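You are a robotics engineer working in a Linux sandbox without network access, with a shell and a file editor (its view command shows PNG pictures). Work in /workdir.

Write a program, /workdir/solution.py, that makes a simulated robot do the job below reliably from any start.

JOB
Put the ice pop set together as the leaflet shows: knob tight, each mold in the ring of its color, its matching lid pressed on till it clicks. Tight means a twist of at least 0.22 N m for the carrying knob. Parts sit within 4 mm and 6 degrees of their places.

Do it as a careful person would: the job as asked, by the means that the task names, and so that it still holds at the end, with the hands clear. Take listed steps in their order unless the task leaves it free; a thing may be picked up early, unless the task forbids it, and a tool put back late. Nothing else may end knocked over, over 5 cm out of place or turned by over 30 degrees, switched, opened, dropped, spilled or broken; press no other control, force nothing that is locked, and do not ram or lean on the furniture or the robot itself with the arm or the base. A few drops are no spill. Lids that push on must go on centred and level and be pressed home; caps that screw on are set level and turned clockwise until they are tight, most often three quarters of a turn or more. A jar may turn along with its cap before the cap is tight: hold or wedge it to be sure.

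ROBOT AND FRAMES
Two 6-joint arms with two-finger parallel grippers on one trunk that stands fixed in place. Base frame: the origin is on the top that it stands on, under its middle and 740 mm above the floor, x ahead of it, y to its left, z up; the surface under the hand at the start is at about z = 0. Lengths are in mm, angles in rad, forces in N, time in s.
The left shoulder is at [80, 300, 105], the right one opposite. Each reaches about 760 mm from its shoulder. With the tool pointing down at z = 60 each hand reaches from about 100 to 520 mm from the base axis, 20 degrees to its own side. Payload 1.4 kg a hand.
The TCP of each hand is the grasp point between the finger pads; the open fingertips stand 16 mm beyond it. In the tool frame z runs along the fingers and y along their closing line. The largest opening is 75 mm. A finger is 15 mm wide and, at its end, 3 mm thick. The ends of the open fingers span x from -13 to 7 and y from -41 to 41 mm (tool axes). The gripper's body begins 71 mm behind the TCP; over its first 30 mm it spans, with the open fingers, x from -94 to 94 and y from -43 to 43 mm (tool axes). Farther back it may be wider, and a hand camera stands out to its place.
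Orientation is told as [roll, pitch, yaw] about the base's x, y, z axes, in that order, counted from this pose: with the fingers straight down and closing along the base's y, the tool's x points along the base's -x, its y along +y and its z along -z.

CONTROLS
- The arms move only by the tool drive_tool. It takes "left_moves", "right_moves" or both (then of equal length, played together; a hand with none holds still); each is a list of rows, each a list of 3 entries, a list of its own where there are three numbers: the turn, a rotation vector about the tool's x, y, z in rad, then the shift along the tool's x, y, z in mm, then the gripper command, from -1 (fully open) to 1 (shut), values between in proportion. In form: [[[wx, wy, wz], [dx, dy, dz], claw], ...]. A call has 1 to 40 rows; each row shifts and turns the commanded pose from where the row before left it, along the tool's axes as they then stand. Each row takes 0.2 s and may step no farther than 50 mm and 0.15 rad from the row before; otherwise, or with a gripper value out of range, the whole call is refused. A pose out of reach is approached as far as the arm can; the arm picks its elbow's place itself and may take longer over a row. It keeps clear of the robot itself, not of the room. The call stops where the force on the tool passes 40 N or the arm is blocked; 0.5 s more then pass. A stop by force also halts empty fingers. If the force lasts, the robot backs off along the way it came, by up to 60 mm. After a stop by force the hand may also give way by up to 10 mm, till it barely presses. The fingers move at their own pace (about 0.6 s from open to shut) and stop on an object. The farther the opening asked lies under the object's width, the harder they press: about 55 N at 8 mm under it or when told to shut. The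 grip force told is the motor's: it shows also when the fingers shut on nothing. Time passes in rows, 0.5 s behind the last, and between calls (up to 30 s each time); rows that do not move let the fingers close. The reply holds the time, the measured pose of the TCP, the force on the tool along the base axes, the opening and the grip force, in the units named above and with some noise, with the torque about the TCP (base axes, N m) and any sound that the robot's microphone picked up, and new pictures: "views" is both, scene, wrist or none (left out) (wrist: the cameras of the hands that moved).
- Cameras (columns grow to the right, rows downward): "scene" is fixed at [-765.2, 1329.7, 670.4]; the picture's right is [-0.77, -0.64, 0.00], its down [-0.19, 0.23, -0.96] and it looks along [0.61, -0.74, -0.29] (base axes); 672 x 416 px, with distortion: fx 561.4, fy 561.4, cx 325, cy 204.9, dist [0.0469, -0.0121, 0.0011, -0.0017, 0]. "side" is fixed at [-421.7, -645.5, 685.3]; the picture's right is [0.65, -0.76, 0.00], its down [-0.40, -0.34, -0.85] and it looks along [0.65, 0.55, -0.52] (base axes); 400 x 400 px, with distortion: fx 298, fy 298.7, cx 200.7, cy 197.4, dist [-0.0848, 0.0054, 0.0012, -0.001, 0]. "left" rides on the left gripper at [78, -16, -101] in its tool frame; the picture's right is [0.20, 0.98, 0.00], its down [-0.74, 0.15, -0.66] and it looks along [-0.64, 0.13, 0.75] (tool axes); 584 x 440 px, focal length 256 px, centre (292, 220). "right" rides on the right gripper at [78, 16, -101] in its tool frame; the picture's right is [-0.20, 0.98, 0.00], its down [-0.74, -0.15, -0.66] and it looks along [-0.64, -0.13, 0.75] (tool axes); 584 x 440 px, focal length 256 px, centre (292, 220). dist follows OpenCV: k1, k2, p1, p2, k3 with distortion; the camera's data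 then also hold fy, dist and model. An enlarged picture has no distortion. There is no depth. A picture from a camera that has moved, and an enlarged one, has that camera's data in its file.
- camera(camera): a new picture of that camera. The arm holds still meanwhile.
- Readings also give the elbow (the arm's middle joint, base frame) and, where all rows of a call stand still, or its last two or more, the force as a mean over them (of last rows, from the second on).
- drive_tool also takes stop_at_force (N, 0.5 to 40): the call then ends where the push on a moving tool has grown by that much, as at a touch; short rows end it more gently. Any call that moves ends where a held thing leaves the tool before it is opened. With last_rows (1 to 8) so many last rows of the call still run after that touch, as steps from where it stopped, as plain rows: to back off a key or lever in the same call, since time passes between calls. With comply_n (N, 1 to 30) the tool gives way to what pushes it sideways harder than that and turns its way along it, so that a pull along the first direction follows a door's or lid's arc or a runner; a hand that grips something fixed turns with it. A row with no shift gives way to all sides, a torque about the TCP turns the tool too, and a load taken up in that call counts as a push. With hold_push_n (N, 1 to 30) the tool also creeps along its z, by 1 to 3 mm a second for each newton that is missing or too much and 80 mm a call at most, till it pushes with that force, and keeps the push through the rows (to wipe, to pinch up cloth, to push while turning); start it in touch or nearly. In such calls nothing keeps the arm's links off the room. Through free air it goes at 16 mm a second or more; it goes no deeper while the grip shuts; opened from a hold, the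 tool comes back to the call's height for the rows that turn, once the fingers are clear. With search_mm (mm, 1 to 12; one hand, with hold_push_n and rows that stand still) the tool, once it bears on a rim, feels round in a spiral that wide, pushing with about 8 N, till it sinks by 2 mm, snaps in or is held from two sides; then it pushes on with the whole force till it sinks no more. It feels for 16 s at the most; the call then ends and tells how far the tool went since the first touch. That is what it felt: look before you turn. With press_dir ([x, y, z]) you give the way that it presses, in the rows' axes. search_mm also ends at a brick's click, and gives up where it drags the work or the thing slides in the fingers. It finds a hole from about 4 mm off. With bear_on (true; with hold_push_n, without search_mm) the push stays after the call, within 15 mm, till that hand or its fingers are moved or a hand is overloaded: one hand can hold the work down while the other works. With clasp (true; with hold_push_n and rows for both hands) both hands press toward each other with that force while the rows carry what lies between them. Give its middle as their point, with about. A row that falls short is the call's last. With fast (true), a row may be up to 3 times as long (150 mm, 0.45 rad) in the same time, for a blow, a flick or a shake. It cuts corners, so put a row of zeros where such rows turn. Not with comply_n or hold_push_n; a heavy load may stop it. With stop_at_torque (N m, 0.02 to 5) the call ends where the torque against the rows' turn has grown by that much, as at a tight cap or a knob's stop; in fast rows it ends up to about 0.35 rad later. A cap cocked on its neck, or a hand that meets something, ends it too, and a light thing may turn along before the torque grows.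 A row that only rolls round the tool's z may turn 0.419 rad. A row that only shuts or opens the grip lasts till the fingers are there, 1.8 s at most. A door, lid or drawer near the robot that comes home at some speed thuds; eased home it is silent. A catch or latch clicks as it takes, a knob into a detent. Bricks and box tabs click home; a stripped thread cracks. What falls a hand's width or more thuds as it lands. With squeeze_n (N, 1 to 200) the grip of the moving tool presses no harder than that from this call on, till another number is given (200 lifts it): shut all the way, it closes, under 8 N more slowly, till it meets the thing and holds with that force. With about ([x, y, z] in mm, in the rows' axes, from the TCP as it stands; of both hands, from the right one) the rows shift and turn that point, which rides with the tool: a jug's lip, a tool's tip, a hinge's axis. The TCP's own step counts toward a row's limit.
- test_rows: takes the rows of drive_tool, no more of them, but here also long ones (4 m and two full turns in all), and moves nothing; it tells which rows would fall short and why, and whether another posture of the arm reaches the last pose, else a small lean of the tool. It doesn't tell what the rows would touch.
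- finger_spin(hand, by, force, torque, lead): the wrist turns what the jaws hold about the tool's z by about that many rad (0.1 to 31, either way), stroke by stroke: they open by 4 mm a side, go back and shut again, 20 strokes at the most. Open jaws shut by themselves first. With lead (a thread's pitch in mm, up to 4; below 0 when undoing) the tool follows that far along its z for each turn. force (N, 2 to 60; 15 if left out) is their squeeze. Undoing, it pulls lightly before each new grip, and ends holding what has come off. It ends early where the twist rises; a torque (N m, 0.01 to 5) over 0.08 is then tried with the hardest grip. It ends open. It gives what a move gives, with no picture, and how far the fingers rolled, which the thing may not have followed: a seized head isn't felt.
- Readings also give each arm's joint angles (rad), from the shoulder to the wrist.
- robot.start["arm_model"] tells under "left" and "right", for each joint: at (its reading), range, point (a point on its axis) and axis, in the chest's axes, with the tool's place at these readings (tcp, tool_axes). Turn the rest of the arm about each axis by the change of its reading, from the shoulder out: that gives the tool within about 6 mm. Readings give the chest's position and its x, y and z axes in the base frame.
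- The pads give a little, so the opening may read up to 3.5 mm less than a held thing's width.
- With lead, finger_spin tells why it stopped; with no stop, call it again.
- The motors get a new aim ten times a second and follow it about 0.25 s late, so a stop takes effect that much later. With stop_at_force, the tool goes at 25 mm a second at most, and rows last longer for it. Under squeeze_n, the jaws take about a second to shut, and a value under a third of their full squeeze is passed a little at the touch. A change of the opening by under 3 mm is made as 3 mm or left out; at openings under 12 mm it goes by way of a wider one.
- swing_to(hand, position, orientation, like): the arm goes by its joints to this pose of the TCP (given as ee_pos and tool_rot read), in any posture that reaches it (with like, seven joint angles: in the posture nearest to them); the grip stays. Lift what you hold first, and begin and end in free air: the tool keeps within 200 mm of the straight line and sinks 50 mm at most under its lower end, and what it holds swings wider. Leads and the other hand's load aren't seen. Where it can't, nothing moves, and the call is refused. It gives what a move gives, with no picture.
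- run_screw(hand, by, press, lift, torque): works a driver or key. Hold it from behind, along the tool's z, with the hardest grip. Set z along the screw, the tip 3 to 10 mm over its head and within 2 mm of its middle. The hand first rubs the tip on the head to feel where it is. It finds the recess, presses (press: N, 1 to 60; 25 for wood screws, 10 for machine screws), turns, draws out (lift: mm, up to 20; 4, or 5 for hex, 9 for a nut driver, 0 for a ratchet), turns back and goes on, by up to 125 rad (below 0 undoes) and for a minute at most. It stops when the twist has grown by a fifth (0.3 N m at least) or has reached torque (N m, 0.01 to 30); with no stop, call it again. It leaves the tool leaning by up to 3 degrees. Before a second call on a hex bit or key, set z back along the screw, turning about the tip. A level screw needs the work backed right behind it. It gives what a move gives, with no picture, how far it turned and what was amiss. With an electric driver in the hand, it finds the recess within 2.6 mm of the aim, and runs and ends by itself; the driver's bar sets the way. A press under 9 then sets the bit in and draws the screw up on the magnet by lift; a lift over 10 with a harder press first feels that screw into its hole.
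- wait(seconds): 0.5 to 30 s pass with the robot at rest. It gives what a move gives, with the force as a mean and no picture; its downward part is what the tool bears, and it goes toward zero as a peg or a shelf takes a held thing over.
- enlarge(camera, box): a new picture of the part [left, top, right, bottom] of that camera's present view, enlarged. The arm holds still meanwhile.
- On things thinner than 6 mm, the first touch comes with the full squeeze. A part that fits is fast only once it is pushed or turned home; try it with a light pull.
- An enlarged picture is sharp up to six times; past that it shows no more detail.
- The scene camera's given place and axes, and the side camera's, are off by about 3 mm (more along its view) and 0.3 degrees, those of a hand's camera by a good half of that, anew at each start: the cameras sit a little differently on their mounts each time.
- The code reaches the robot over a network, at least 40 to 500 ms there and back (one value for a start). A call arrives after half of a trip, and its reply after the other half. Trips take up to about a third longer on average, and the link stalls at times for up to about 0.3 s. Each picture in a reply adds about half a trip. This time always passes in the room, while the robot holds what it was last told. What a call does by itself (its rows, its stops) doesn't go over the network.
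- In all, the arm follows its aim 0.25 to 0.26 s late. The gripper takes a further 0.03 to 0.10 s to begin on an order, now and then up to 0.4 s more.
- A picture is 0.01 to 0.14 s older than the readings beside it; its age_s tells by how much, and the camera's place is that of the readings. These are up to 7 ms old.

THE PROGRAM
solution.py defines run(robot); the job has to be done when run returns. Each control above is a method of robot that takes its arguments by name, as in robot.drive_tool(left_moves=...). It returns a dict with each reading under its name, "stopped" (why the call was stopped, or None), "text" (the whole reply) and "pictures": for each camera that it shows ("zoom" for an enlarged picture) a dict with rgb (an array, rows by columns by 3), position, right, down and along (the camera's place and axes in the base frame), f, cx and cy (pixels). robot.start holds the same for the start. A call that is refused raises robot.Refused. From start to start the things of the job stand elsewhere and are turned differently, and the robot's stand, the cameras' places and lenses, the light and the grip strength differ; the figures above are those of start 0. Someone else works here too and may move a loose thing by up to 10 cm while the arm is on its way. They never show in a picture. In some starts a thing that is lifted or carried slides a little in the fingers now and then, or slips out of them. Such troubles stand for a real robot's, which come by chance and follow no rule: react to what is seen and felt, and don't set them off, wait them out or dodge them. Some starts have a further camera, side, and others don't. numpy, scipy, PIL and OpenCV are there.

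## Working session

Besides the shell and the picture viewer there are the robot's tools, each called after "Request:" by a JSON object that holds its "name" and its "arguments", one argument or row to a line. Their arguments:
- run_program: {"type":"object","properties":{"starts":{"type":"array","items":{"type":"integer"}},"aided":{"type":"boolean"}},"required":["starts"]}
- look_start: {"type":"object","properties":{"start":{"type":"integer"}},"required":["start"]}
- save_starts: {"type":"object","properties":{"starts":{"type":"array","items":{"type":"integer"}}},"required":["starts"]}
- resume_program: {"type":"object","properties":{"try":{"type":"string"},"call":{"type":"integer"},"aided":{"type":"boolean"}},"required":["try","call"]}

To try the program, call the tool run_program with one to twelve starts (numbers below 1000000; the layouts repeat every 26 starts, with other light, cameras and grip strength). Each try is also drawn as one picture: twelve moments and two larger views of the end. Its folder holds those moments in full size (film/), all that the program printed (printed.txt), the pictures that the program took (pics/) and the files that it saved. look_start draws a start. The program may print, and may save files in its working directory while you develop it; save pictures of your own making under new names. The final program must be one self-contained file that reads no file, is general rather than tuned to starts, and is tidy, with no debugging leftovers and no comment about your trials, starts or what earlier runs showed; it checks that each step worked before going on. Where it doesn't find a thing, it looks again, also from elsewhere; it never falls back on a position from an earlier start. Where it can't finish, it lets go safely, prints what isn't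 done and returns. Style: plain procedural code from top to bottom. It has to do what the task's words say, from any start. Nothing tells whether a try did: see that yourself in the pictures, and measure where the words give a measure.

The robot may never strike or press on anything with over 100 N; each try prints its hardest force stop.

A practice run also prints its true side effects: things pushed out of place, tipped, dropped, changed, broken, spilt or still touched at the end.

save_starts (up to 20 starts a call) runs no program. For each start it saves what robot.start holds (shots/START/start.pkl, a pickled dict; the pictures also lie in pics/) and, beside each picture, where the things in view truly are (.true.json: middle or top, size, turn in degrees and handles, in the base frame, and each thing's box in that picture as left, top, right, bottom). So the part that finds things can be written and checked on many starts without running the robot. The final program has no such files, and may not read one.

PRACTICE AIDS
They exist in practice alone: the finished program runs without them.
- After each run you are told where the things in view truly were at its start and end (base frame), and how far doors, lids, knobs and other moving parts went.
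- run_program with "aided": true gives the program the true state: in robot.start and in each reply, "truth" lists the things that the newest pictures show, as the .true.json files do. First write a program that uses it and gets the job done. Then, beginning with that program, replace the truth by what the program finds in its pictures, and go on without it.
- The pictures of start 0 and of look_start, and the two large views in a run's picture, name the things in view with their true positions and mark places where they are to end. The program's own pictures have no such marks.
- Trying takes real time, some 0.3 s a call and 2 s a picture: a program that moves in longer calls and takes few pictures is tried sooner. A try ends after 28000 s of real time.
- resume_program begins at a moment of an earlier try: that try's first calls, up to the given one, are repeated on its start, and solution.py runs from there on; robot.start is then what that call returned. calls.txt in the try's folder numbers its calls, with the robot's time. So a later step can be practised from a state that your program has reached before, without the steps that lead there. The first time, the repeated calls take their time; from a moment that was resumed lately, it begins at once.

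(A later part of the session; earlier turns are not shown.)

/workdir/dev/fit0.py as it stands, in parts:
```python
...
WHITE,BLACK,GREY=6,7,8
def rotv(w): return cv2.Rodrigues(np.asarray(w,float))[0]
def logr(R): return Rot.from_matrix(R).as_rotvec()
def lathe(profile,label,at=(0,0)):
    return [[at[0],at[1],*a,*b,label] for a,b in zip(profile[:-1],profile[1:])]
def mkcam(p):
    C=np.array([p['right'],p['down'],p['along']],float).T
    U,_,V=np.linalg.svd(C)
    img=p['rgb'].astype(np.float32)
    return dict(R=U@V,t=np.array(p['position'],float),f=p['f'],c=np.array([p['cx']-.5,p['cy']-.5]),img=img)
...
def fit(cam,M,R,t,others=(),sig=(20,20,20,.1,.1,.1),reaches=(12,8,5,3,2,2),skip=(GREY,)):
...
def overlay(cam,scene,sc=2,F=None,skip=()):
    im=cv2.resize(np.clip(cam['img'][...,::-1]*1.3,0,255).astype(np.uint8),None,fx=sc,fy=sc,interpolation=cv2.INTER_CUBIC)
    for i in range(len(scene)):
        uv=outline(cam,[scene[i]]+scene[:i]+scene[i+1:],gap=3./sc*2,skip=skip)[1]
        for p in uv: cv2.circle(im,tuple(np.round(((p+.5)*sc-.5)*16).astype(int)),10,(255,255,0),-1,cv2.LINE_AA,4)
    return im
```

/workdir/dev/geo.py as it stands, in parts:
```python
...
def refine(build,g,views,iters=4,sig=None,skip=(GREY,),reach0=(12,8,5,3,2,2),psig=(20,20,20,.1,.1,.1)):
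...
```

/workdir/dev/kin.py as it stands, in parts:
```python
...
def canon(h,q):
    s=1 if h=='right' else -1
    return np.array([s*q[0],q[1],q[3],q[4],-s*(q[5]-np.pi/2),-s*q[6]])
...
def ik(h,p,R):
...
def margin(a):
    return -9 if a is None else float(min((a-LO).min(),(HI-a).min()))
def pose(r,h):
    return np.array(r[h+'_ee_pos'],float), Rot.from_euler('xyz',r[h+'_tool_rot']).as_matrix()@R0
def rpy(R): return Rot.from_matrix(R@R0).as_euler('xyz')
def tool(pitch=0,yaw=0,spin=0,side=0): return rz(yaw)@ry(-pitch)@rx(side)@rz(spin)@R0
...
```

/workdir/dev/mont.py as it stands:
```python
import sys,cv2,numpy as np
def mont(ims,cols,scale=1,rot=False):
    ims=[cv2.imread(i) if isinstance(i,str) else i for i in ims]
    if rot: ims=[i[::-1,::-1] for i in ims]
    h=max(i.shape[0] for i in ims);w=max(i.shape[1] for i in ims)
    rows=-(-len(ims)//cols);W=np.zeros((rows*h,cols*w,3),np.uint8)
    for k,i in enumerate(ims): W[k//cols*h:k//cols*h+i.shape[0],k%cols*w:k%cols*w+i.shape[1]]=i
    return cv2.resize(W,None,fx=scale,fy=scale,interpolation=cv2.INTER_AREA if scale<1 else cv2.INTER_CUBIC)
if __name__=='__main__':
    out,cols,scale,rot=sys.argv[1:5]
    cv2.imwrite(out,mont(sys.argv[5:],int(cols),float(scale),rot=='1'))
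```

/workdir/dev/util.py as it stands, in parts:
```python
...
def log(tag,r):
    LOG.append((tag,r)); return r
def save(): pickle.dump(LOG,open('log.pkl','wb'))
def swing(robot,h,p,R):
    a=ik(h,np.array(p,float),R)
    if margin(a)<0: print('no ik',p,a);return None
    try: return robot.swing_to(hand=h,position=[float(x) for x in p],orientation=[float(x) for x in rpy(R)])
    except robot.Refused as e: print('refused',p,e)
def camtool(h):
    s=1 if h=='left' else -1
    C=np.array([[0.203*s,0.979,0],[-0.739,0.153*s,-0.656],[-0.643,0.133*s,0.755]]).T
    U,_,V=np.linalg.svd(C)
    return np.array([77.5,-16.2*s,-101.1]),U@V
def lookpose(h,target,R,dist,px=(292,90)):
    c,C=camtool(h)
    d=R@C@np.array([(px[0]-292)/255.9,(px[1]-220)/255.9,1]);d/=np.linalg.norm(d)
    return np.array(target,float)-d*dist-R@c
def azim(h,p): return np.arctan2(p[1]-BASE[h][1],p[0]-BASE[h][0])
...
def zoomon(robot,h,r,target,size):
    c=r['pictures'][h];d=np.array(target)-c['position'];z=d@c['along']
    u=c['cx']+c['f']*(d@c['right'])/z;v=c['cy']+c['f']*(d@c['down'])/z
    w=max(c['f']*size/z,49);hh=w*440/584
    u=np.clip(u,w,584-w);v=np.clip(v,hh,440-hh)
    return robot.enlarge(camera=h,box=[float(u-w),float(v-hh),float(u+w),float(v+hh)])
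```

```bash
cd /workdir; cat > dev/t2.py <<'E'
import sys,pickle;sys.path.insert(0,'/workdir/dev')
from geo import *
from scipy.optimize import least_squares
np.set_printoptions(precision=2,suppress=True,linewidth=200)
V=pickle.load(open('dev/cal.pkl','rb'))
S=np.array([347,-70,0.])
def torques(h,a):
    p,R,(Sh,E,J,W)=fk(h,a)
    A=rz(a[0]);ph=a[1]+a[2]+a[3]-np.pi
    ax=[np.array([0,0,1.]),A[:,1],A[:,1],A[:,1],A@ry(ph)[:,0],-R[:,2]]
    pt=[BASE[h],Sh,E,J,W,W]
    ms=[(1.47,(Sh+E)/2,1),(0.98,(E+J)/2,2),(0.47,(J+W)/2,3),(0.4,W,4),(0.7,W+R@[10,0,70],5)]
    return np.array([sum(m*9.81e-3*np.cross(c-pt[j],[0,0,-1])@ax[j] for m,c,k in ms if k>=j) for j in range(6)])
def fkx(h,a,mis):
    A=rotv(mis[0,:3])@rz(a[0]);Sh=BASE[h]+mis[0,3:]+A@[20,0,0]
    B=A@rotv(mis[1,:3])@ry(a[1]);E=Sh+B@([0,0,264]+mis[1,3:])
    C=B@rotv(mis[2,:3])@ry(a[2]-np.pi/2);J=E+C@([245,0,60]+mis[2,3:])
    D=C@rotv(mis[3,:3])@ry(a[3]-np.pi/2);W=J+D@([0,0,-74]+mis[3,3:])
    R=D@rotv(mis[4,:3])@rx(a[4])@rotv(mis[5,:3])@rz(a[5])@R0
    return W+R@[44,0,166.3],R
def model(h,v,x):
    a=v['a'];tau=v['tau']
    b=a+x[:6]+x[6:12]*tau+x[12:18]*np.tanh(tau/0.05)
    p,R=fkx(h,b,x[25:61].reshape(6,6))
    p0,Rr=v['fk']
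    c=Rr.T@(v['cam']['t']-v['pr']);C=v['Rr'].T@v['cam']['R']
    return p+R@(c+x[18:21]),R@rotv(x[21:24])@C
for name,use in (('off+mount',dict()),('+compl',dict(c=1)),('+compl+back',dict(c=1,b=1)),('+compl+mis',dict(c=1,m=1))):
 print(name)
 for st in(12,13):
  for h in('right','left'):
    W=[v for v in V if v['st']==st and v['h']==h]
    for v in W:
        v['a']=canon(h,v['r'][h+'_joint angles']);v['tau']=torques(h,v['a']);v['fk']=fk(h,v['a'])[:2];v['pr'],v['Rr']=pose(v['r'],h)
        v['a']=ik(h,v['pr'],v['Rr']);v['fk']=v['pr'],v['Rr']
    sig=np.r_[[.05]*6,np.array([0,.01,.01,.05,.05,.1])*use.get('c',0),[.01*use.get('b',0)]*6,[2]*3,[.004]*3,.02,np.tile([.02]*3+[2]*3,6)*use.get('m',0)]
    act=sig>0
    def full(y): x=np.zeros(len(sig));x[act]=y*sig[act];return x
    def res(y,raw=False):
        x=full(y);o=[];rw=[]
        for v in W:
            t,R=model(h,v,x)
            Q=v['cam']['R']@R.T
            ts=v['cam']['t']+Q@(S+[0,0,0]-t)/(1+x[24]);d=np.r_[ts-v['t'],logr(Q@v['R'].T)]
            rw.append(np.r_[v['cam']['R'].T@d[:3],np.degrees(d[3:])])
            o.append(np.linalg.cholesky(np.linalg.inv(np.linalg.inv(v['F']['H'])*.5+np.diag([.3**2]*3+[.001**2]*3))).T@d)
        return np.array(rw) if raw else np.r_[np.concatenate(o),y]
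    s=least_squares(res,np.zeros(act.sum()));x=full(s.x)
    print(st,h,'rms',np.sqrt((res(s.x,True)**2).mean(0)),'off',np.degrees(x[:6]),'cmp',np.degrees(x[6:12]),'bk',np.degrees(x[12:18]),'mnt',x[18:21],np.degrees(x[21:24]),'sc %.3f'%x[24])
    if use.get('m'): print((x[25:].reshape(6,6)*[57,57,57,1,1,1]).ravel().round(1))
print(np.array([v['tau'] for v in W])[:5])
E
python3 dev/t2.py
```

```text
off+mount
12 right rms [0.69 0.69 0.78 0.23 0.36 0.19] off [ 1.15 -0.6   1.96 -2.22 -1.99  0.5 ] cmp [0. 0. 0. 0. 0. 0.] bk [0. 0. 0. 0. 0. 0.] mnt [-0.29 -1.56 -1.38] [ 0.05 -0.22  0.02] sc 0.005
12 left rms [0.86 1.   0.91 0.24 0.56 0.25] off [-0.01  0.05  1.52 -1.89 -0.94 -0.34] cmp [0. 0. 0. 0. 0. 0.] bk [0. 0. 0. 0. 0. 0.] mnt [-0.38 -2.12 -4.96] [-0.32 -0.19  0.04] sc 0.009
13 right rms [1.41 1.55 1.08 0.49 0.85 0.32] off [ 0.96 -0.83  2.98 -4.38  0.1   1.68] cmp [0. 0. 0. 0. 0. 0.] bk [0. 0. 0. 0. 0. 0.] mnt [ 2.08  0.54 -8.79] [ 0.2  -0.36 -0.03] sc -0.010
13 left rms [1.02 0.85 0.81 0.31 0.17 0.19] off [ 1.41  0.73  0.96  0.56 -1.45 -0.5 ] cmp [0. 0. 0. 0. 0. 0.] bk [0. 0. 0. 0. 0. 0.] mnt [-0.31 -1.94 -3.78] [-0.09  0.2   0.06] sc 0.008
+compl
12 right rms [0.58 0.55 0.61 0.3  0.26 0.17] off [ 1.17 -1.22  3.15 -2.4  -2.01  0.49] cmp [ 0.    0.07 -0.19  0.46  0.39  1.12] bk [0. 0. 0. 0. 0. 0.] mnt [-0.78 -1.37 -0.17] [ 0.09 -0.15  0.02] sc 0.004
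12 left rms [0.61 0.47 0.63 0.27 0.43 0.22] off [ 0.14 -1.54  2.97 -2.12 -1.14 -0.37] cmp [ 0.    0.1  -0.2   0.82  1.89 -0.98] bk [0. 0. 0. 0. 0. 0.] mnt [-1.86 -1.8   0.41] [-0.26  0.12  0.06] sc 0.004
13 right rms [0.69 0.74 0.86 0.67 0.59 0.27] off [ 0.99 -2.55  6.42 -4.87  0.04  1.64] cmp [ 0.    0.17 -0.53  0.84  0.88  1.29] bk [0. 0. 0. 0. 0. 0.] mnt [ 0.49  0.85 -6.64] [ 0.24 -0.13 -0.05] sc -0.012
13 left rms [0.85 0.64 0.78 0.25 0.16 0.2 ] off [ 1.35  0.94 -0.5   0.93 -1.37 -0.47] cmp [ 0.   -0.01  0.14  0.44  0.57  0.71] bk [0. 0. 0. 0. 0. 0.] mnt [ 0.29 -1.93 -1.6 ] [-0.11  0.13  0.05] sc 0.007
+compl+back
12 right rms [0.56 0.56 0.6  0.29 0.26 0.17] off [ 1.17 -1.18  3.1  -2.14 -2.01  0.48] cmp [ 0.    0.07 -0.21  0.49  0.13 -5.16] bk [ 0.   -0.05  0.12 -0.3   0.06  0.37] mnt [-0.74 -1.37 -0.19] [ 0.09 -0.15  0.03] sc 0.004
12 left rms [0.56 0.51 0.59 0.26 0.43 0.21] off [ 0.13 -1.49  2.91 -2.1  -1.15 -0.37] cmp [ 0.    0.1  -0.21  0.85  1.5   7.26] bk [-0.   -0.06  0.12 -0.04  0.1  -0.5 ] mnt [-1.9  -1.81  0.39] [-0.27  0.13  0.06] sc 0.004
13 right rms [0.64 0.76 0.85 0.67 0.58 0.27] off [ 1.01 -2.45  6.25 -4.15  0.05  1.63] cmp [ 0.    0.17 -0.54  0.88  0.47 -1.72] bk [-0.   -0.1   0.25 -0.76  0.09  0.18] mnt [ 0.54  0.85 -6.62] [ 0.24 -0.12 -0.05] sc -0.012
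13 left rms [0.79 0.66 0.77 0.25 0.16 0.2 ] off [ 1.34  0.87 -0.41  0.82 -1.39 -0.47] cmp [ 0.   -0.01  0.13  0.48  0.16  1.01] bk [-0.    0.03 -0.02  0.09  0.11 -0.02] mnt [ 0.27 -1.92 -1.62] [-0.11  0.14  0.05] sc 0.007
+compl+mis
12 right rms [0.41 0.49 0.35 0.12 0.08 0.12] off [ 0.33  0.14  0.41 -1.37 -1.48  0.7 ] cmp [0.   0.03 0.05 0.34 1.44 1.46] bk [0. 0. 0. 0. 0. 0.] mnt [-0.26 -1.5   2.53] [ 0.03 -0.19  0.03] sc 0.004
[ 0.3 -0.8  0.1 -3.   1.9 -2.2 -0.6  0.   0.2 -0.  -1.   0.1  0.1  0.1  0.2 -0.8 -1.  -0.4  0.4 -0.2  0.1 -0.  -1.   0.6 -0.2 -0.2 -0.1 -0.   0.  -0.  -0.2  0.3  0.1  0.   0.   0. ]
12 left rms [0.44 0.33 0.38 0.11 0.12 0.1 ] off [ 0.51  0.14  0.13 -0.95 -1.03 -0.41] cmp [0.   0.07 0.05 0.49 1.68 2.31] bk [0. 0. 0. 0. 0. 0.] mnt [-1.53 -0.97  0.35] [-0.12  0.03  0.03] sc 0.003
[-0.2 -1.1  0.1 -3.2 -0.8 -3.2  0.1  0.   0.1  0.   0.2  0.1 -0.1  0.  -0.3 -0.9  0.2 -0.3  0.1 -0.2 -0.  -0.3  0.2 -1.2 -0.2 -0.3  0.2 -0.   0.  -0.  -0.2  0.3 -0.1  0.   0.   0. ]
13 right rms [0.3  0.42 0.28 0.1  0.1  0.12] off [-0.17  0.49  0.31 -2.87  0.02  2.12] cmp [0.   0.04 0.05 0.38 1.69 1.04] bk [0. 0. 0. 0. 0. 0.] mnt [ 1.25  0.18 -3.41] [ 0.04 -0.17 -0.02] sc -0.006
[ 0.2 -1.1 -0.  -8.2  2.8 -1.5 -0.4  0.1  0.   0.  -0.6 -2.   0.1  0.   0.1 -3.1 -0.6 -1.1  0.3 -0.5  0.2  0.3 -0.6  1.3  0.  -0.3 -0.1  0.  -0.   0.   0.   0.4  0.3  0.   0.   0. ]
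13 left rms [0.51 0.37 0.4  0.08 0.1  0.1 ] off [ 0.69 -0.09  0.12  0.67 -1.19  0.24] cmp [0.   0.07 0.18 0.39 1.62 2.63] bk [0. 0. 0. 0. 0. 0.] mnt [ 0.88 -1.72 -0.74] [-0.12  0.11  0.05] sc 0.010
[-0.2 -0.9  0.1  5.8  1.9 -2.3  0.  -0.   0.  -0.   0.5  2.1 -0.1  0.  -0.3  1.3  0.5  0.4  0.2  0.1 -0.2  0.2  0.5 -1.1 -0.2  0.2  0.4  0.  -0.  -0.  -0.2  0.3  0.   0.   0.   0. ]
[[ 0.    8.1   5.41  0.5   0.17  0.02]
 [ 0.    4.37  5.73  0.87 -0.09  0.04]
 [ 0.    7.74  5.45  0.5   0.09 -0.01]
 [ 0.    4.76  5.74  0.69  0.11 -0.03]
 [ 0.    4.96  5.89  0.85  0.13 -0.04]]
```

```bash
cd /workdir; cat > dev/t3.py <<'E'
import sys,pickle;sys.path.insert(0,'/workdir/dev')
from geo import *
from scipy.optimize import least_squares
np.set_printoptions(precision=2,suppress=True,linewidth=220)
src=open('dev/t2.py').read();exec(src[src.index('V=pickle'):src.index('def model')])
G=dict(off=[.05]*6,cmp=[0,.01,.01,.05,.05,.1],mnt=[2]*3+[.004]*3,sc=[.01],bt=[10]*3,br=[.03]*3,len=[3]*6,gain=[.03]*6,bk=[.01]*6,tt=[10]*3,tr=[.03]*3,sin=[.02]*12)
def model(h,v,x):
    a=v['a'];tau=v['tau']
    b=a+x['off']+x['cmp']*tau+x['bk']*np.tanh(tau/0.05)+x['gain']*(a-[0,.4,1.3,1.3,0,0])+x['sin'][:6]*np.sin(a)+x['sin'][6:]*np.cos(a)
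    mis=np.zeros((6,6));mis[0]=np.r_[x['br'],x['bt']];mis[1,5]=x['len'][0];mis[2,3]=x['len'][1];mis[3,5]=x['len'][2];mis[1,4]=x['len'][3]
    p,R=fkx(h,b,mis)
    p=p+R@x['tt'];R=R@rotv(x['tr'])
    c=v['Rr'].T@(v['cam']['t']-v['pr']);C=v['Rr'].T@v['cam']['R']
    return p+R@(c+x['mnt'][:3]),R@rotv(x['mnt'][3:])@C
for v in V:
    h=v['h'];v['pr'],v['Rr']=pose(v['r'],h);v['a']=ik(h,v['pr'],v['Rr']);v['tau']=torques(h,v['a'])
    v['L']=np.linalg.cholesky(np.linalg.inv(np.linalg.inv(v['F']['H'])*.5+np.diag([.3**2]*3+[.001**2]*3))).T
for use in sys.argv[1:]:
 show=use.endswith('!');use=['off','cmp','mnt','sc']+use.strip('!').split(',');tot=[]
 for st in(12,13):
  for h in('right','left'):
    W=[v for v in V if v['st']==st and v['h']==h]
    def full(y):
        x={};i=0
        for k,s in G.items():
            s=np.array(s);x[k]=0*s
            if k in use: x[k]=y[i:i+len(s)]*s;i+=len(s)
        return x
    def res(y):
        x=full(y);o=[]
        for v in W:
            t,R=model(h,v,x);Q=v['cam']['R']@R.T
            ts=v['cam']['t']+Q@(S-t)/(1+x['sc'][0]);o.append(v['L']@np.r_[ts-v['t'],logr(Q@v['R'].T)])
        return np.r_[np.concatenate(o),y]
    s=least_squares(res,np.zeros(sum(len(G[k]) for k in use)));x=full(s.x);tot.append(2*s.cost)
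    if show: print(st,h,*[f"{k} {x[k]*np.where(np.array(G[k])<.5,57.3,1)}" for k in use])
 print(use[4:],np.round(tot))
E
python3 dev/t3.py bt br bt,br! len gain bt,gain tt,tr sin bt,br,len bt,br,gain bt,br,bk bt,br,tt,tr
```

```text
['bt'] [310. 332. 322. 364.]
['br'] [342. 280. 674. 528.]
12 right off [ 0.56 -0.44  0.94 -1.53 -1.98  0.81] cmp [0.   0.04 0.02 0.2  0.72 2.88] mnt [-0.48 -1.87  0.38 -0.03 -0.19  0.04] sc [0.27] bt [-2.57  2.06 -3.34] br [ 0.02 -0.55  0.2 ]
12 left off [ 0.37 -0.24  0.16 -0.98 -1.36 -0.45] cmp [0.   0.06 0.03 0.24 0.86 1.78] mnt [-1.71 -0.81 -1.46 -0.11  0.03  0.03] sc [0.2] bt [-3.47 -0.53 -6.02] br [ 0.24 -0.8   0.13]
13 right off [ 0.   -0.01  1.05 -3.51  0.09  2.48] cmp [-0.    0.04 -0.01  0.24  0.85  2.72] mnt [ 2.13  0.12 -5.32  0.01 -0.17 -0.02] sc [0.19] bt [-10.79   1.34  -1.24] br [-0.09 -0.81  0.  ]
13 left off [ 0.44 -0.54  0.62  1.21 -1.63  0.43] cmp [-0.    0.06  0.11  0.2   0.85  2.  ] mnt [-0.44 -1.39 -3.44 -0.12  0.12  0.04] sc [0.12] bt [ 9.31 -0.27 -4.67] br [ 0.32 -0.58  0.16]
['bt', 'br'] [261. 180. 189. 257.]
['len'] [388. 406. 715. 459.]
['gain'] [422. 512. 997. 506.]
['bt', 'gain'] [280. 324. 299. 357.]
['tt', 'tr'] [ 443.  533. 1026.  549.]
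['sin'] [419. 489. 984. 457.]
['bt', 'br', 'len'] [250. 176. 181. 249.]
['bt', 'br', 'gain'] [225. 167. 159. 237.]
['bt', 'br', 'bk'] [259. 176. 188. 252.]
['bt', 'br', 'tt', 'tr'] [259. 178. 180. 253.]
```

```bash
cd /workdir
cat > dev/t4.py <<'E'
import sys,pickle;sys.path.insert(0,'/workdir/dev')
from geo import *
from mont import mont
np.set_printoptions(precision=2,suppress=True,linewidth=200)
LOG=pickle.load(open('runs/007_start12/log.pkl','rb'))
Z=[mkcam(r['pictures']['zoom']) for t,r in LOG if t=='z']
def frame(d):
    d=np.array(d,float);d/=np.linalg.norm(d);x=np.cross([0.01,0.02,1],d);x/=np.linalg.norm(x);return np.c_[x,np.cross(d,x),d]
def lid(g,c):
    rs,rp,rq,zp,zd,zt,rh,ch,cr=g
    return np.array(lathe([(0,0),(rs-1.5,0),(rs,2),(rs,zp)],WHITE)+lathe([(rs,zp),(rq,zp),(rp,(zp+zd)/2),(rp,zd),(23.5,zd),(23.5,zt),(rh,zt),(rh,96-ch),(rh-cr,96),(0,96)],c),float)
def multi(cam,M,cands):
    best=None
    for R,t in cands:
        for dx in(0,-40,40):
            for dy in(0,-40,40):
                Q=rotv(cam['R']@[dy/cam['f'],dx/cam['f'],0])
                F=fit(cam,M,Q@R,cam['t']+Q@(t-cam['t']),reaches=(30,20,12,8,5,3))
                if F and(best is None or F['frac']>best['frac']): best=F
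    return best
g=np.array([3.5,17,16,52,57,61,8,3,2.])
V=[]
for i,c,p in((6,0,(397,234)),(7,5,(433,76)),(8,3,(257,378))):
    cands=[]
    for a in np.arange(0,6.28,.52):
        d=np.array([np.cos(a)*.945,np.sin(a)*.945,.326]);cands.append((frame(d),np.array([*p,18])-48*d))
    F=multi(Z[i],lid(g,c),cands);V.append(dict(cam=Z[i],R=F['R'],t=F['t'],c=c));print(F['frac'],F['R'][:,2],F['t']+48*F['R'][:,2])
import geo
def build_for(v): return lambda g:lid(g,v['c'])
ims=[]
for v in V:
    gg=refine(build_for(v),g,[v],iters=8,sig=[.1]*9,reach0=(8,5,3));ims.append(overlay(v['cam'],[(lid(gg,v['c']),v['R'],v['t'])],1))
cv2.imwrite('v/m.png',mont(ims,3))
E
python3 dev/t4.py | awk 'NR<4 || NR%8==3'
```

```text
0.6026936026936027 [-0.56 -0.77  0.3 ] [394.37 238.1   12.71]
0.7126436781609196 [-0.36  0.88  0.33] [435.8   81.21  11.34]
0.5387096774193548 [ 0.21 -0.93  0.29] [251.   378.73  14.65]
[ 3.7  17.   16.   52.   56.97 60.89  7.97  3.    1.92] [0.01 0.03 0.03 0.03 0.03 0.02 0.01 0.03 0.02] 0.6140939597315436 0.3550937430089741
[ 3.68 17.   16.   52.   57.   60.89  7.87  3.06  1.93] [0.01 0.03 0.03 0.03 0.03 0.03 0.01 0.03 0.02] 0.7394636015325671 0.3970395321014515
[ 3.67 17.   15.98 52.02 57.06 60.91  7.92  3.03  1.97] [0.01 0.03 0.03 0.03 0.03 0.03 0.01 0.03 0.02] 0.5608974358974359 0.2918015592881888
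```

View /workdir/v/m.png

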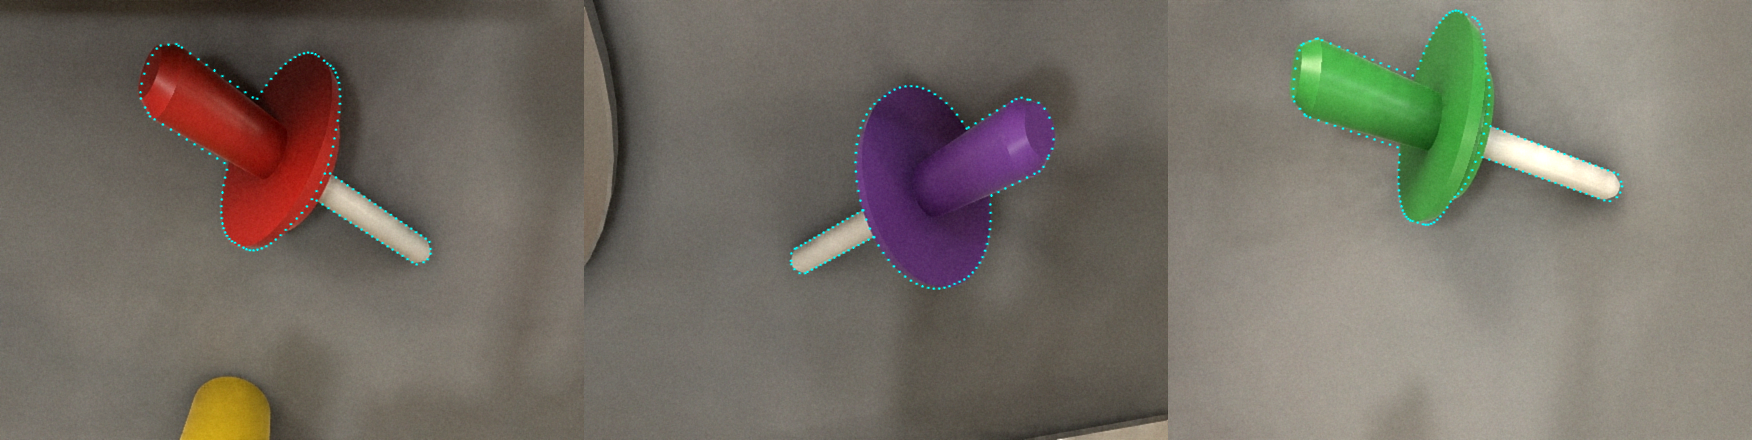

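```bash
cd /workdir; cat > solution.py <<'E'
import sys,time; sys.path.insert(0,'/workdir/dev')
from util import *
def run(robot):
    T={}
    def tm(name,**k):
        t=time.time();r=getattr(robot,name)(**k);T.setdefault(name,[]).append(time.time()-t);return r
    log('start',robot.start)
    r=robot.drive_tool(left_moves=[[[0,0,0],[0,0,-12],-1]]*2,right_moves=[[[0,0,0],[0,0,-12],-1]]*2)
    swing(robot,'left',[330,330,250],tool(0.6))
    swing(robot,'right',[330,-300,250],tool(0.6))
    def view(tag,h,t,dirs,dist,size):
        best=None
        for pitch in np.arange(-.3,1.3,.1):
          for spin in np.arange(-1.9,1.91,.2):
            for side in np.arange(-.9,.91,.15):
              for px in((292,70),(150,80),(430,80)):
                R=tool(pitch,azim(h,t),spin,side);p=lookpose(h,t,R,dist,px);c=p+R@camtool(h)[0]
                if p[2]<135 or c[2]<140 or max(p[0],c[0])>500 or min(p[0],c[0])<130: continue
                sc=(c-t)@np.array(dirs)/np.linalg.norm(dirs)-abs(px[0]-292)*.01
                if(best is None or sc>best[0])and margin(ik(h,p,R))>.08: best=sc,p,R
        if best and swing(robot,h,best[1]+[0,0,0],best[2]):
            r=tm('wait',seconds=0.5);r=log('v'+tag,tm('camera',camera=h))
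            t0=time.time();log('z'+tag,zoomon(robot,h,r,t,size));T.setdefault('zoom',[]).append(time.time()-t0)
    view('lid3','left',np.array([257,378,18.]),[-.5,-.05,.8],215,75)
    view('lid3','left',np.array([257,378,18.]),[0,.6,.8],215,75)
    view('lid0','left',np.array([397,234,18.]),[.3,.4,.8],215,75)
    view('lid5','left',np.array([433,76,18.]),[-.8,-.1,.6],260,75)
    view('stand','left',np.array([347,-70,55.]),[-.3,.8,.4],260,70)
    swing(robot,'left',[330,330,250],tool(0.6))
    view('stand','right',np.array([347,-70,55.]),[-.3,-.8,.3],230,70)
    view('mold5','right',np.array([326,-473,48.]),[-.8,.3,.5],240,90)
    view('mold5','right',np.array([326,-473,48.]),[0,0,1],260,70)
    view('knob','right',np.array([159,-489,16.]),[0,0,1],230,60)
    view('knob','right',np.array([159,-489,16.]),[.5,.5,.7],230,60)
    view('carrier','right',np.array([256,-299,9.]),[0,0,1],230,135)
    view('carrier','right',np.array([256,-299,9.]),[-.2,.7,.6],240,135)
    swing(robot,'right',[330,-300,250],tool(0.6))
    # gripper seen by the other hand
    swing(robot,'left',[330,230,300],tool(0.75,-0.5,0,-0.75))
    for k,(p,R) in enumerate((([330,-100,260],tool(.6,.6,0)),([330,-100,260],tool(.6,.6,1.57)),([330,-100,260],tool(.6,.6,-1.57)),([330,-100,260],tool(.6,.6,.8)),([330,-100,260],tool(.6,.6,-.8)),([330,-60,260],tool(1.2,.7,0,.6)))):
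        if swing(robot,'right',p,R):
            log('gr',tm('wait',seconds=0.5));log('g',tm('camera',camera='left'))
    swing(robot,'right',[380,-300,200],tool(0.4))
    for g in(-1,0,1):
        r=log('f',tm('drive_tool',right_moves=[[[0,0,0],[0,0,0],g]]*4,views='wrist'));print(r['right_opening'])
    def st(r):
        p,R=pose(r,'right');print(p,np.degrees(rpy(R)),r['right_wrist_force'],r['right_wrist_torque'],r['clock'])
    st(r)
    for d in [[0,0,0],[0,0,0],[0,0,20],[0,0,0],[0,0,2],[0,0,2],[0,0,-2],[0,0,-2],[0,0,-2],[0,0,-2],[0,0,-2],[0,0,-2],[0,0,-12],[0,2,0],[0,2,0],[0,2,0],[0,2,0],[0,-2,0],[0,-2,0],[0,-2,0],[0,-2,0],[20,0,0],[-2,0,0],[-2,0,0],[-2,0,0],[-2,0,0],[-2,0,0],[-10,0,0]]:
        r=log('c',tm('drive_tool',right_moves=[[[0,0,0],d,-1]]));print(d,end=' ');st(r)
    st(tm('wait',seconds=3))
    r=tm('drive_tool',right_moves=[[[0,0,0],[0,2,0],-1]]*20+[[[0,0,0],[0,-2,0],-1]]*20);st(r);print(r['text'])
    print({k:np.array(v).round(1) for k,v in T.items()})
    save()
E
```

```text
(no output)
```

Request:
{"name": "run_program", "arguments": {
  "starts": [12]
}}

```text
start 12: the program ran to its end; ended at 108 s after 105 calls; force stops 0; side effects: none; picture: runs/009_start12/film.png
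truly, at the start (base frame, mm): ice pop stand middle [347.0, -70.0, 45.0], turned -90.0 degrees; mold carrier middle [256.0, -299.0, 9.0], turned -21.0 degrees; red ice pop mold middle [438.0, 368.0, 48.0], turned 104.0 degrees; orange ice pop mold middle [566.0, -474.0, 48.0], turned 147.0 degrees; yellow ice pop mold middle [483.0, 206.0, 48.0], turned -89.0 degrees; green ice pop mold middle [437.0, -494.0, 48.0], turned -147.0 degrees; blue ice pop mold middle [158.0, 28.0, 48.0], turned 32.0 degrees; purple ice pop mold middle [326.0, -473.0, 48.0], turned -98.0 degrees; carrying knob middle [159.0, -489.0, 16.0], turned -46.0 degrees; red ice pop lid middle [397.0, 234.0, 18.0], turned 79.0 degrees; orange ice pop lid middle [149.0, 139.0, 18.0], turned 131.0 degrees; yellow ice pop lid middle [160.0, -94.0, 18.0], turned 104.0 degrees; green ice pop lid middle [257.0, 378.0, 18.0], turned 76.0 degrees; blue ice pop lid middle [61.0, 121.0, 18.0], turned -103.0 degrees; purple ice pop lid middle [433.0, 76.0, 18.0], turned -42.0 degrees; lid holder middle [287.0, 175.0, 29.0], turned -90.0 degrees
truly, at the end (base frame, mm): ice pop stand middle [347.0, -70.0, 45.0], turned -90.0 degrees; mold carrier middle [256.0, -299.0, 9.0], turned -21.0 degrees; red ice pop mold middle [438.0, 368.0, 48.0], turned 104.0 degrees; orange ice pop mold middle [566.0, -474.0, 48.0], turned 147.0 degrees; yellow ice pop mold middle [483.0, 206.0, 48.0], turned -89.0 degrees; green ice pop mold middle [437.0, -494.0, 48.0], turned -147.0 degrees; blue ice pop mold middle [158.0, 28.0, 48.0], turned 32.0 degrees; purple ice pop mold middle [326.0, -473.0, 48.0], turned -98.0 degrees; carrying knob middle [159.0, -489.0, 16.0], turned -46.0 degrees; red ice pop lid middle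 [397.0, 234.0, 18.0], turned 79.0 degrees; orange ice pop lid middle [149.0, 139.0, 18.0], turned 131.0 degrees; yellow ice pop lid middle [160.0, -94.0, 18.0], turned 104.0 degrees; green ice pop lid middle [257.0, 378.0, 18.0], turned 76.0 degrees; blue ice pop lid middle [61.0, 121.0, 18.0], turned -103.0 degrees; lid holder middle [287.0, 175.0, 29.0], turned -90.0 degrees; ice pop leaflet middle [636.0, -75.0, 133.0], turned -92.0 degrees
 -0.7, -0.9] [0.04, -0.03, 0.0] 87.2
[0, -2, 0] [ 381.  -294.4  197.1] [  0.17 -22.57   0.11] [-1.2, -0.4, -1.5] [0.02, -0.01, 0.01] 88.1
[0, -2, 0] [ 380.6 -295.5  197.2] [  0.23 -22.52   0.11] [0.0, 0.1, 0.7] [0.03, -0.02, 0.0] 88.9
[0, -2, 0] [ 380.6 -298.1  197.3] [  0.   -22.52   0.  ] [0.0, -0.3, -0.6] [-0.03, -0.02, -0.01] 89.7
[20, 0, 0] [ 361.  -298.3  192.6] [  0.  -22.4   0. ] [1.9, 0.4, 2.2] [-0.02, 0.03, -0.03] 90.5
[-2, 0, 0] [ 361.  -298.4  192.5] [  0.   -22.29   0.  ] [-0.2, -0.1, -1.0] [-0.01, 0.01, 0.03] 91.3
[-2, 0, 0] [ 361.1 -298.4  192.6] [  0.   -22.29   0.  ] [-0.9, -0.8, -1.4] [0.03, 0.05, -0.02] 92.2
[-2, 0, 0] [ 362.7 -298.6  193.4] [  0.   -22.52   0.  ] [-1.3, 0.1, -1.9] [0.01, 0.03, 0.0] 93.0
[-2, 0, 0] [ 364.7 -298.5  194.2] [  0.   -22.57   0.  ] [-0.6, -0.6, -0.8] [0.02, -0.03, -0.01] 93.8
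[-2, 0, 0] [ 367.6 -298.3  194.6] [  0.   -22.69   0.  ] [-2.2, -0.4, -0.7] [-0.01, -0.01, 0.0] 94.6
[-10, 0, 0] [ 379.1 -298.2  198.9] [  0.   -23.15   0.11] [-3.0, 0.9, -0.7] [0.0, -0.02, 0.0] 95.5
[ 379.3 -298.4  199.1] [  0.   -23.2    0.11] [-1.6, -0.7, -1.8] [-0.01, -0.05, -0.02] 99.1
[ 381.9 -300.3  200.1] [ -0.34 -23.03   0.  ] [1.0, 1.0, 0.2] [-0.07, -0.02, -0.04] 107.7
clock: 107.7
left_ee_pos: [330.3, 330.9, 249.8]
left_tool_rot: [0.009, -0.604, -0.005]
left_wrist_force: [-0.5, 0.2, -0.5]
left_wrist_torque: [0.02, -0.03, -0.01]
left_opening: 74.9
left_finger_force: 0.1
left_joint angles: [-0.138, -0.278, 0.0, 1.62, 1.199, 1.497, -0.119]
left_elbow: [8.0, 292.9, 359.0]
right_ee_pos: [381.9, -300.3, 200.1]
right_tool_rot: [-0.006, -0.402, 0.0]
right_wrist_force: [1.0, 1.0, 0.2]
right_wrist_torque: [-0.07, -0.02, -0.04]
right_opening: 74.9
right_finger_force: 0.1
right_joint angles: [0.002, 0.023, 0.0, 1.51, 1.208, 1.576, 0.002]
right_elbow: [86.2, -300.0, 369.1]
right joints allow a turn about the tool's z of: [2.094, -2.094]
chest position: [-0.2, -0.1, 105.0]
chest axes: [[1.0, 0.0, 0.0], [0.0, 1.0, 0.0], [0.0, 0.0, 1.0]]
{'wait': array([2.3, 1.6, 2.3, 1.4, 1.5, 1.5, 2. , 1.5, 2.1, 1.8, 1.8, 2.2, 1.5, 1.9, 1.4, 1.5, 1.8, 1.5, 5.3]), 'camera': array([1. , 1.1, 1. , 1. , 1. , 1.1, 0.9, 1. , 0.9, 1. , 0.9, 0.9, 1.4, 0.8, 1.4, 1. , 1.4, 0.9]), 'zoom': array([0.8, 0.8, 0.9, 0.8, 1.1, 0.9, 0.8, 0.8, 0.8, 0.9, 0.9, 1. ]), 'drive_tool': array([ 2.8,  3.8,  3.4,  1.9,  1.2,  1.7,  1.3,  1.1,  1.3,  1.6,  1.7,  1.7,  1.7,  1.4,  1.1,  1.2,  1.2,  1.1,  1.1,  1.7,  1.1,  1.2,  2. ,  1.3,  1.2,  1.2,  1.7,  1.1,  1.1,  1.2,  1.3, 12.6])}
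```

```bash
cd /workdir; head -30 runs/009*/printed.txt; python3 dev/mont.py v/m.png 4 0.75 0 $(ls runs/009*/pics/*zoom.png); python3 dev/mont.py v/m2.png 3 1 1 $(ls runs/009*/pics/*left.png | tail -6)
```

```text
no ik [330, 230, 300] [ 0.19  0.21  1.06  1.96 -1.   -1.05]
74.9
38.0
0.0
[ 379.8 -299.4  199.9] [ -0.17 -23.2    0.4 ] [-1.3, 0.9, -0.5] [0.01, -0.04, 0.01] 72.0
[0, 0, 0] [ 379.8 -299.9  199.9] [ -0.11 -23.2    0.29] [-1.1, 0.1, -1.1] [0.03, -0.01, -0.01] 73.3
[0, 0, 0] [ 379.9 -299.9  199.9] [ -0.11 -23.2    0.29] [0.2, 1.1, -0.8] [0.02, -0.04, -0.02] 74.1
[0, 0, 20] [ 387.  -300.1  186.5] [ -0.11 -23.43   0.23] [1.2, -0.4, 1.1] [-0.01, 0.03, -0.01] 75.0
[0, 0, 0] [ 387.  -300.1  186.4] [ -0.11 -23.43   0.23] [0.1, 0.5, -0.6] [-0.04, -0.01, 0.0] 75.8
[0, 0, 2] [ 387.3 -300.1  184.3] [ -0.11 -23.32   0.23] [0.7, 0.5, 1.5] [-0.03, 0.02, -0.02] 76.6
[0, 0, 2] [ 387.6 -300.   182.5] [ -0.11 -23.32   0.23] [0.4, -0.4, 0.9] [0.0, 0.08, -0.02] 77.4
[0, 0, -2] [ 387.5 -300.   182.4] [ -0.11 -23.2    0.23] [0.3, -0.7, 0.3] [-0.01, 0.0, -0.04] 78.2
[0, 0, -2] [ 387.5 -299.8  182.5] [ -0.11 -23.2    0.23] [-0.5, 0.2, -0.2] [0.0, 0.01, -0.01] 79.1
[0, 0, -2] [ 386.7 -300.1  182.2] [  0.   -22.98   0.23] [-1.1, -0.4, -1.0] [0.0, -0.01, -0.03] 79.9
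[0, 0, -2] [ 385.7 -300.   183. ] [  0.   -22.92   0.23] [0.1, 0.2, -0.3] [0.01, -0.06, 0.04] 80.7
[0, 0, -2] [ 385.2 -299.1  185.3] [ -0.11 -22.92   0.4 ] [0.0, -0.1, 0.2] [-0.01, 0.01, 0.02] 81.5
[0, 0, -2] [ 384.4 -300.2  186.4] [ -0.11 -22.69   0.23] [-1.7, 0.8, -1.8] [0.03, -0.02, 0.0] 82.3
[0, 0, -12] [ 379.7 -300.3  193.6] [ -0.11 -22.06   0.17] [-1.7, 0.1, -2.6] [-0.01, -0.08, -0.02] 83.2
[0, 2, 0] [ 380.5 -298.8  194.9] [ -0.11 -22.29   0.29] [0.7, 0.6, -2.0] [0.0, -0.05, 0.05] 84.0
[0, 2, 0] [ 380.5 -296.9  195.3] [ -0.   -22.29   0.29] [-0.3, -0.2, -0.9] [0.03, -0.08, -0.01] 84.8
[0, 2, 0] [ 380.3 -295.   195. ] [  0.06 -22.4    0.29] [0.1, -0.3, -1.5] [-0.02, 0.0, 0.04] 85.6
[0, 2, 0] [ 380.7 -293.4  196.2] [  0.23 -22.52   0.29] [0.1, -0.8, -1.4] [0.02, 0.01, 0.01] 86.4
[0, -2, 0] [ 380.9 -293.4  196.6] [  0.17 -22.57   0.29] [-1.2, -0.7, -0.9] [0.04, -0.03, 0.0] 87.2
[0, -2, 0] [ 381.  -294.4  197.1] [  0.17 -22.57   0.11] [-1.2, -0.4, -1.5] [0.02, -0.01, 0.01] 88.1
[0, -2, 0] [ 380.6 -295.5  197.2] [  0.23 -22.52   0.11] [0.0, 0.1, 0.7] [0.03, -0.02, 0.0] 88.9
[0, -2, 0] [ 380.6 -298.1  197.3] [  0.   -22.52   0.  ] [0.0, -0.3, -0.6] [-0.03, -0.02, -0.01] 89.7
[20, 0, 0] [ 361.  -298.3  192.6] [  0.  -22.4   0. ] [1.9, 0.4, 2.2] [-0.02, 0.03, -0.03] 90.5
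[-2, 0, 0] [ 361.  -298.4  192.5] [  0.   -22.29   0.  ] [-0.2, -0.1, -1.0] [-0.01, 0.01, 0.03] 91.3
[-2, 0, 0] [ 361.1 -298.4  192.6] [  0.   -22.29   0.  ] [-0.9, -0.8, -1.4] [0.03, 0.05, -0.02] 92.2
[-2, 0, 0] [ 362.7 -298.6  193.4] [  0.   -22.52   0.  ] [-1.3, 0.1, -1.9] [0.01, 0.03, 0.0] 93.0
```

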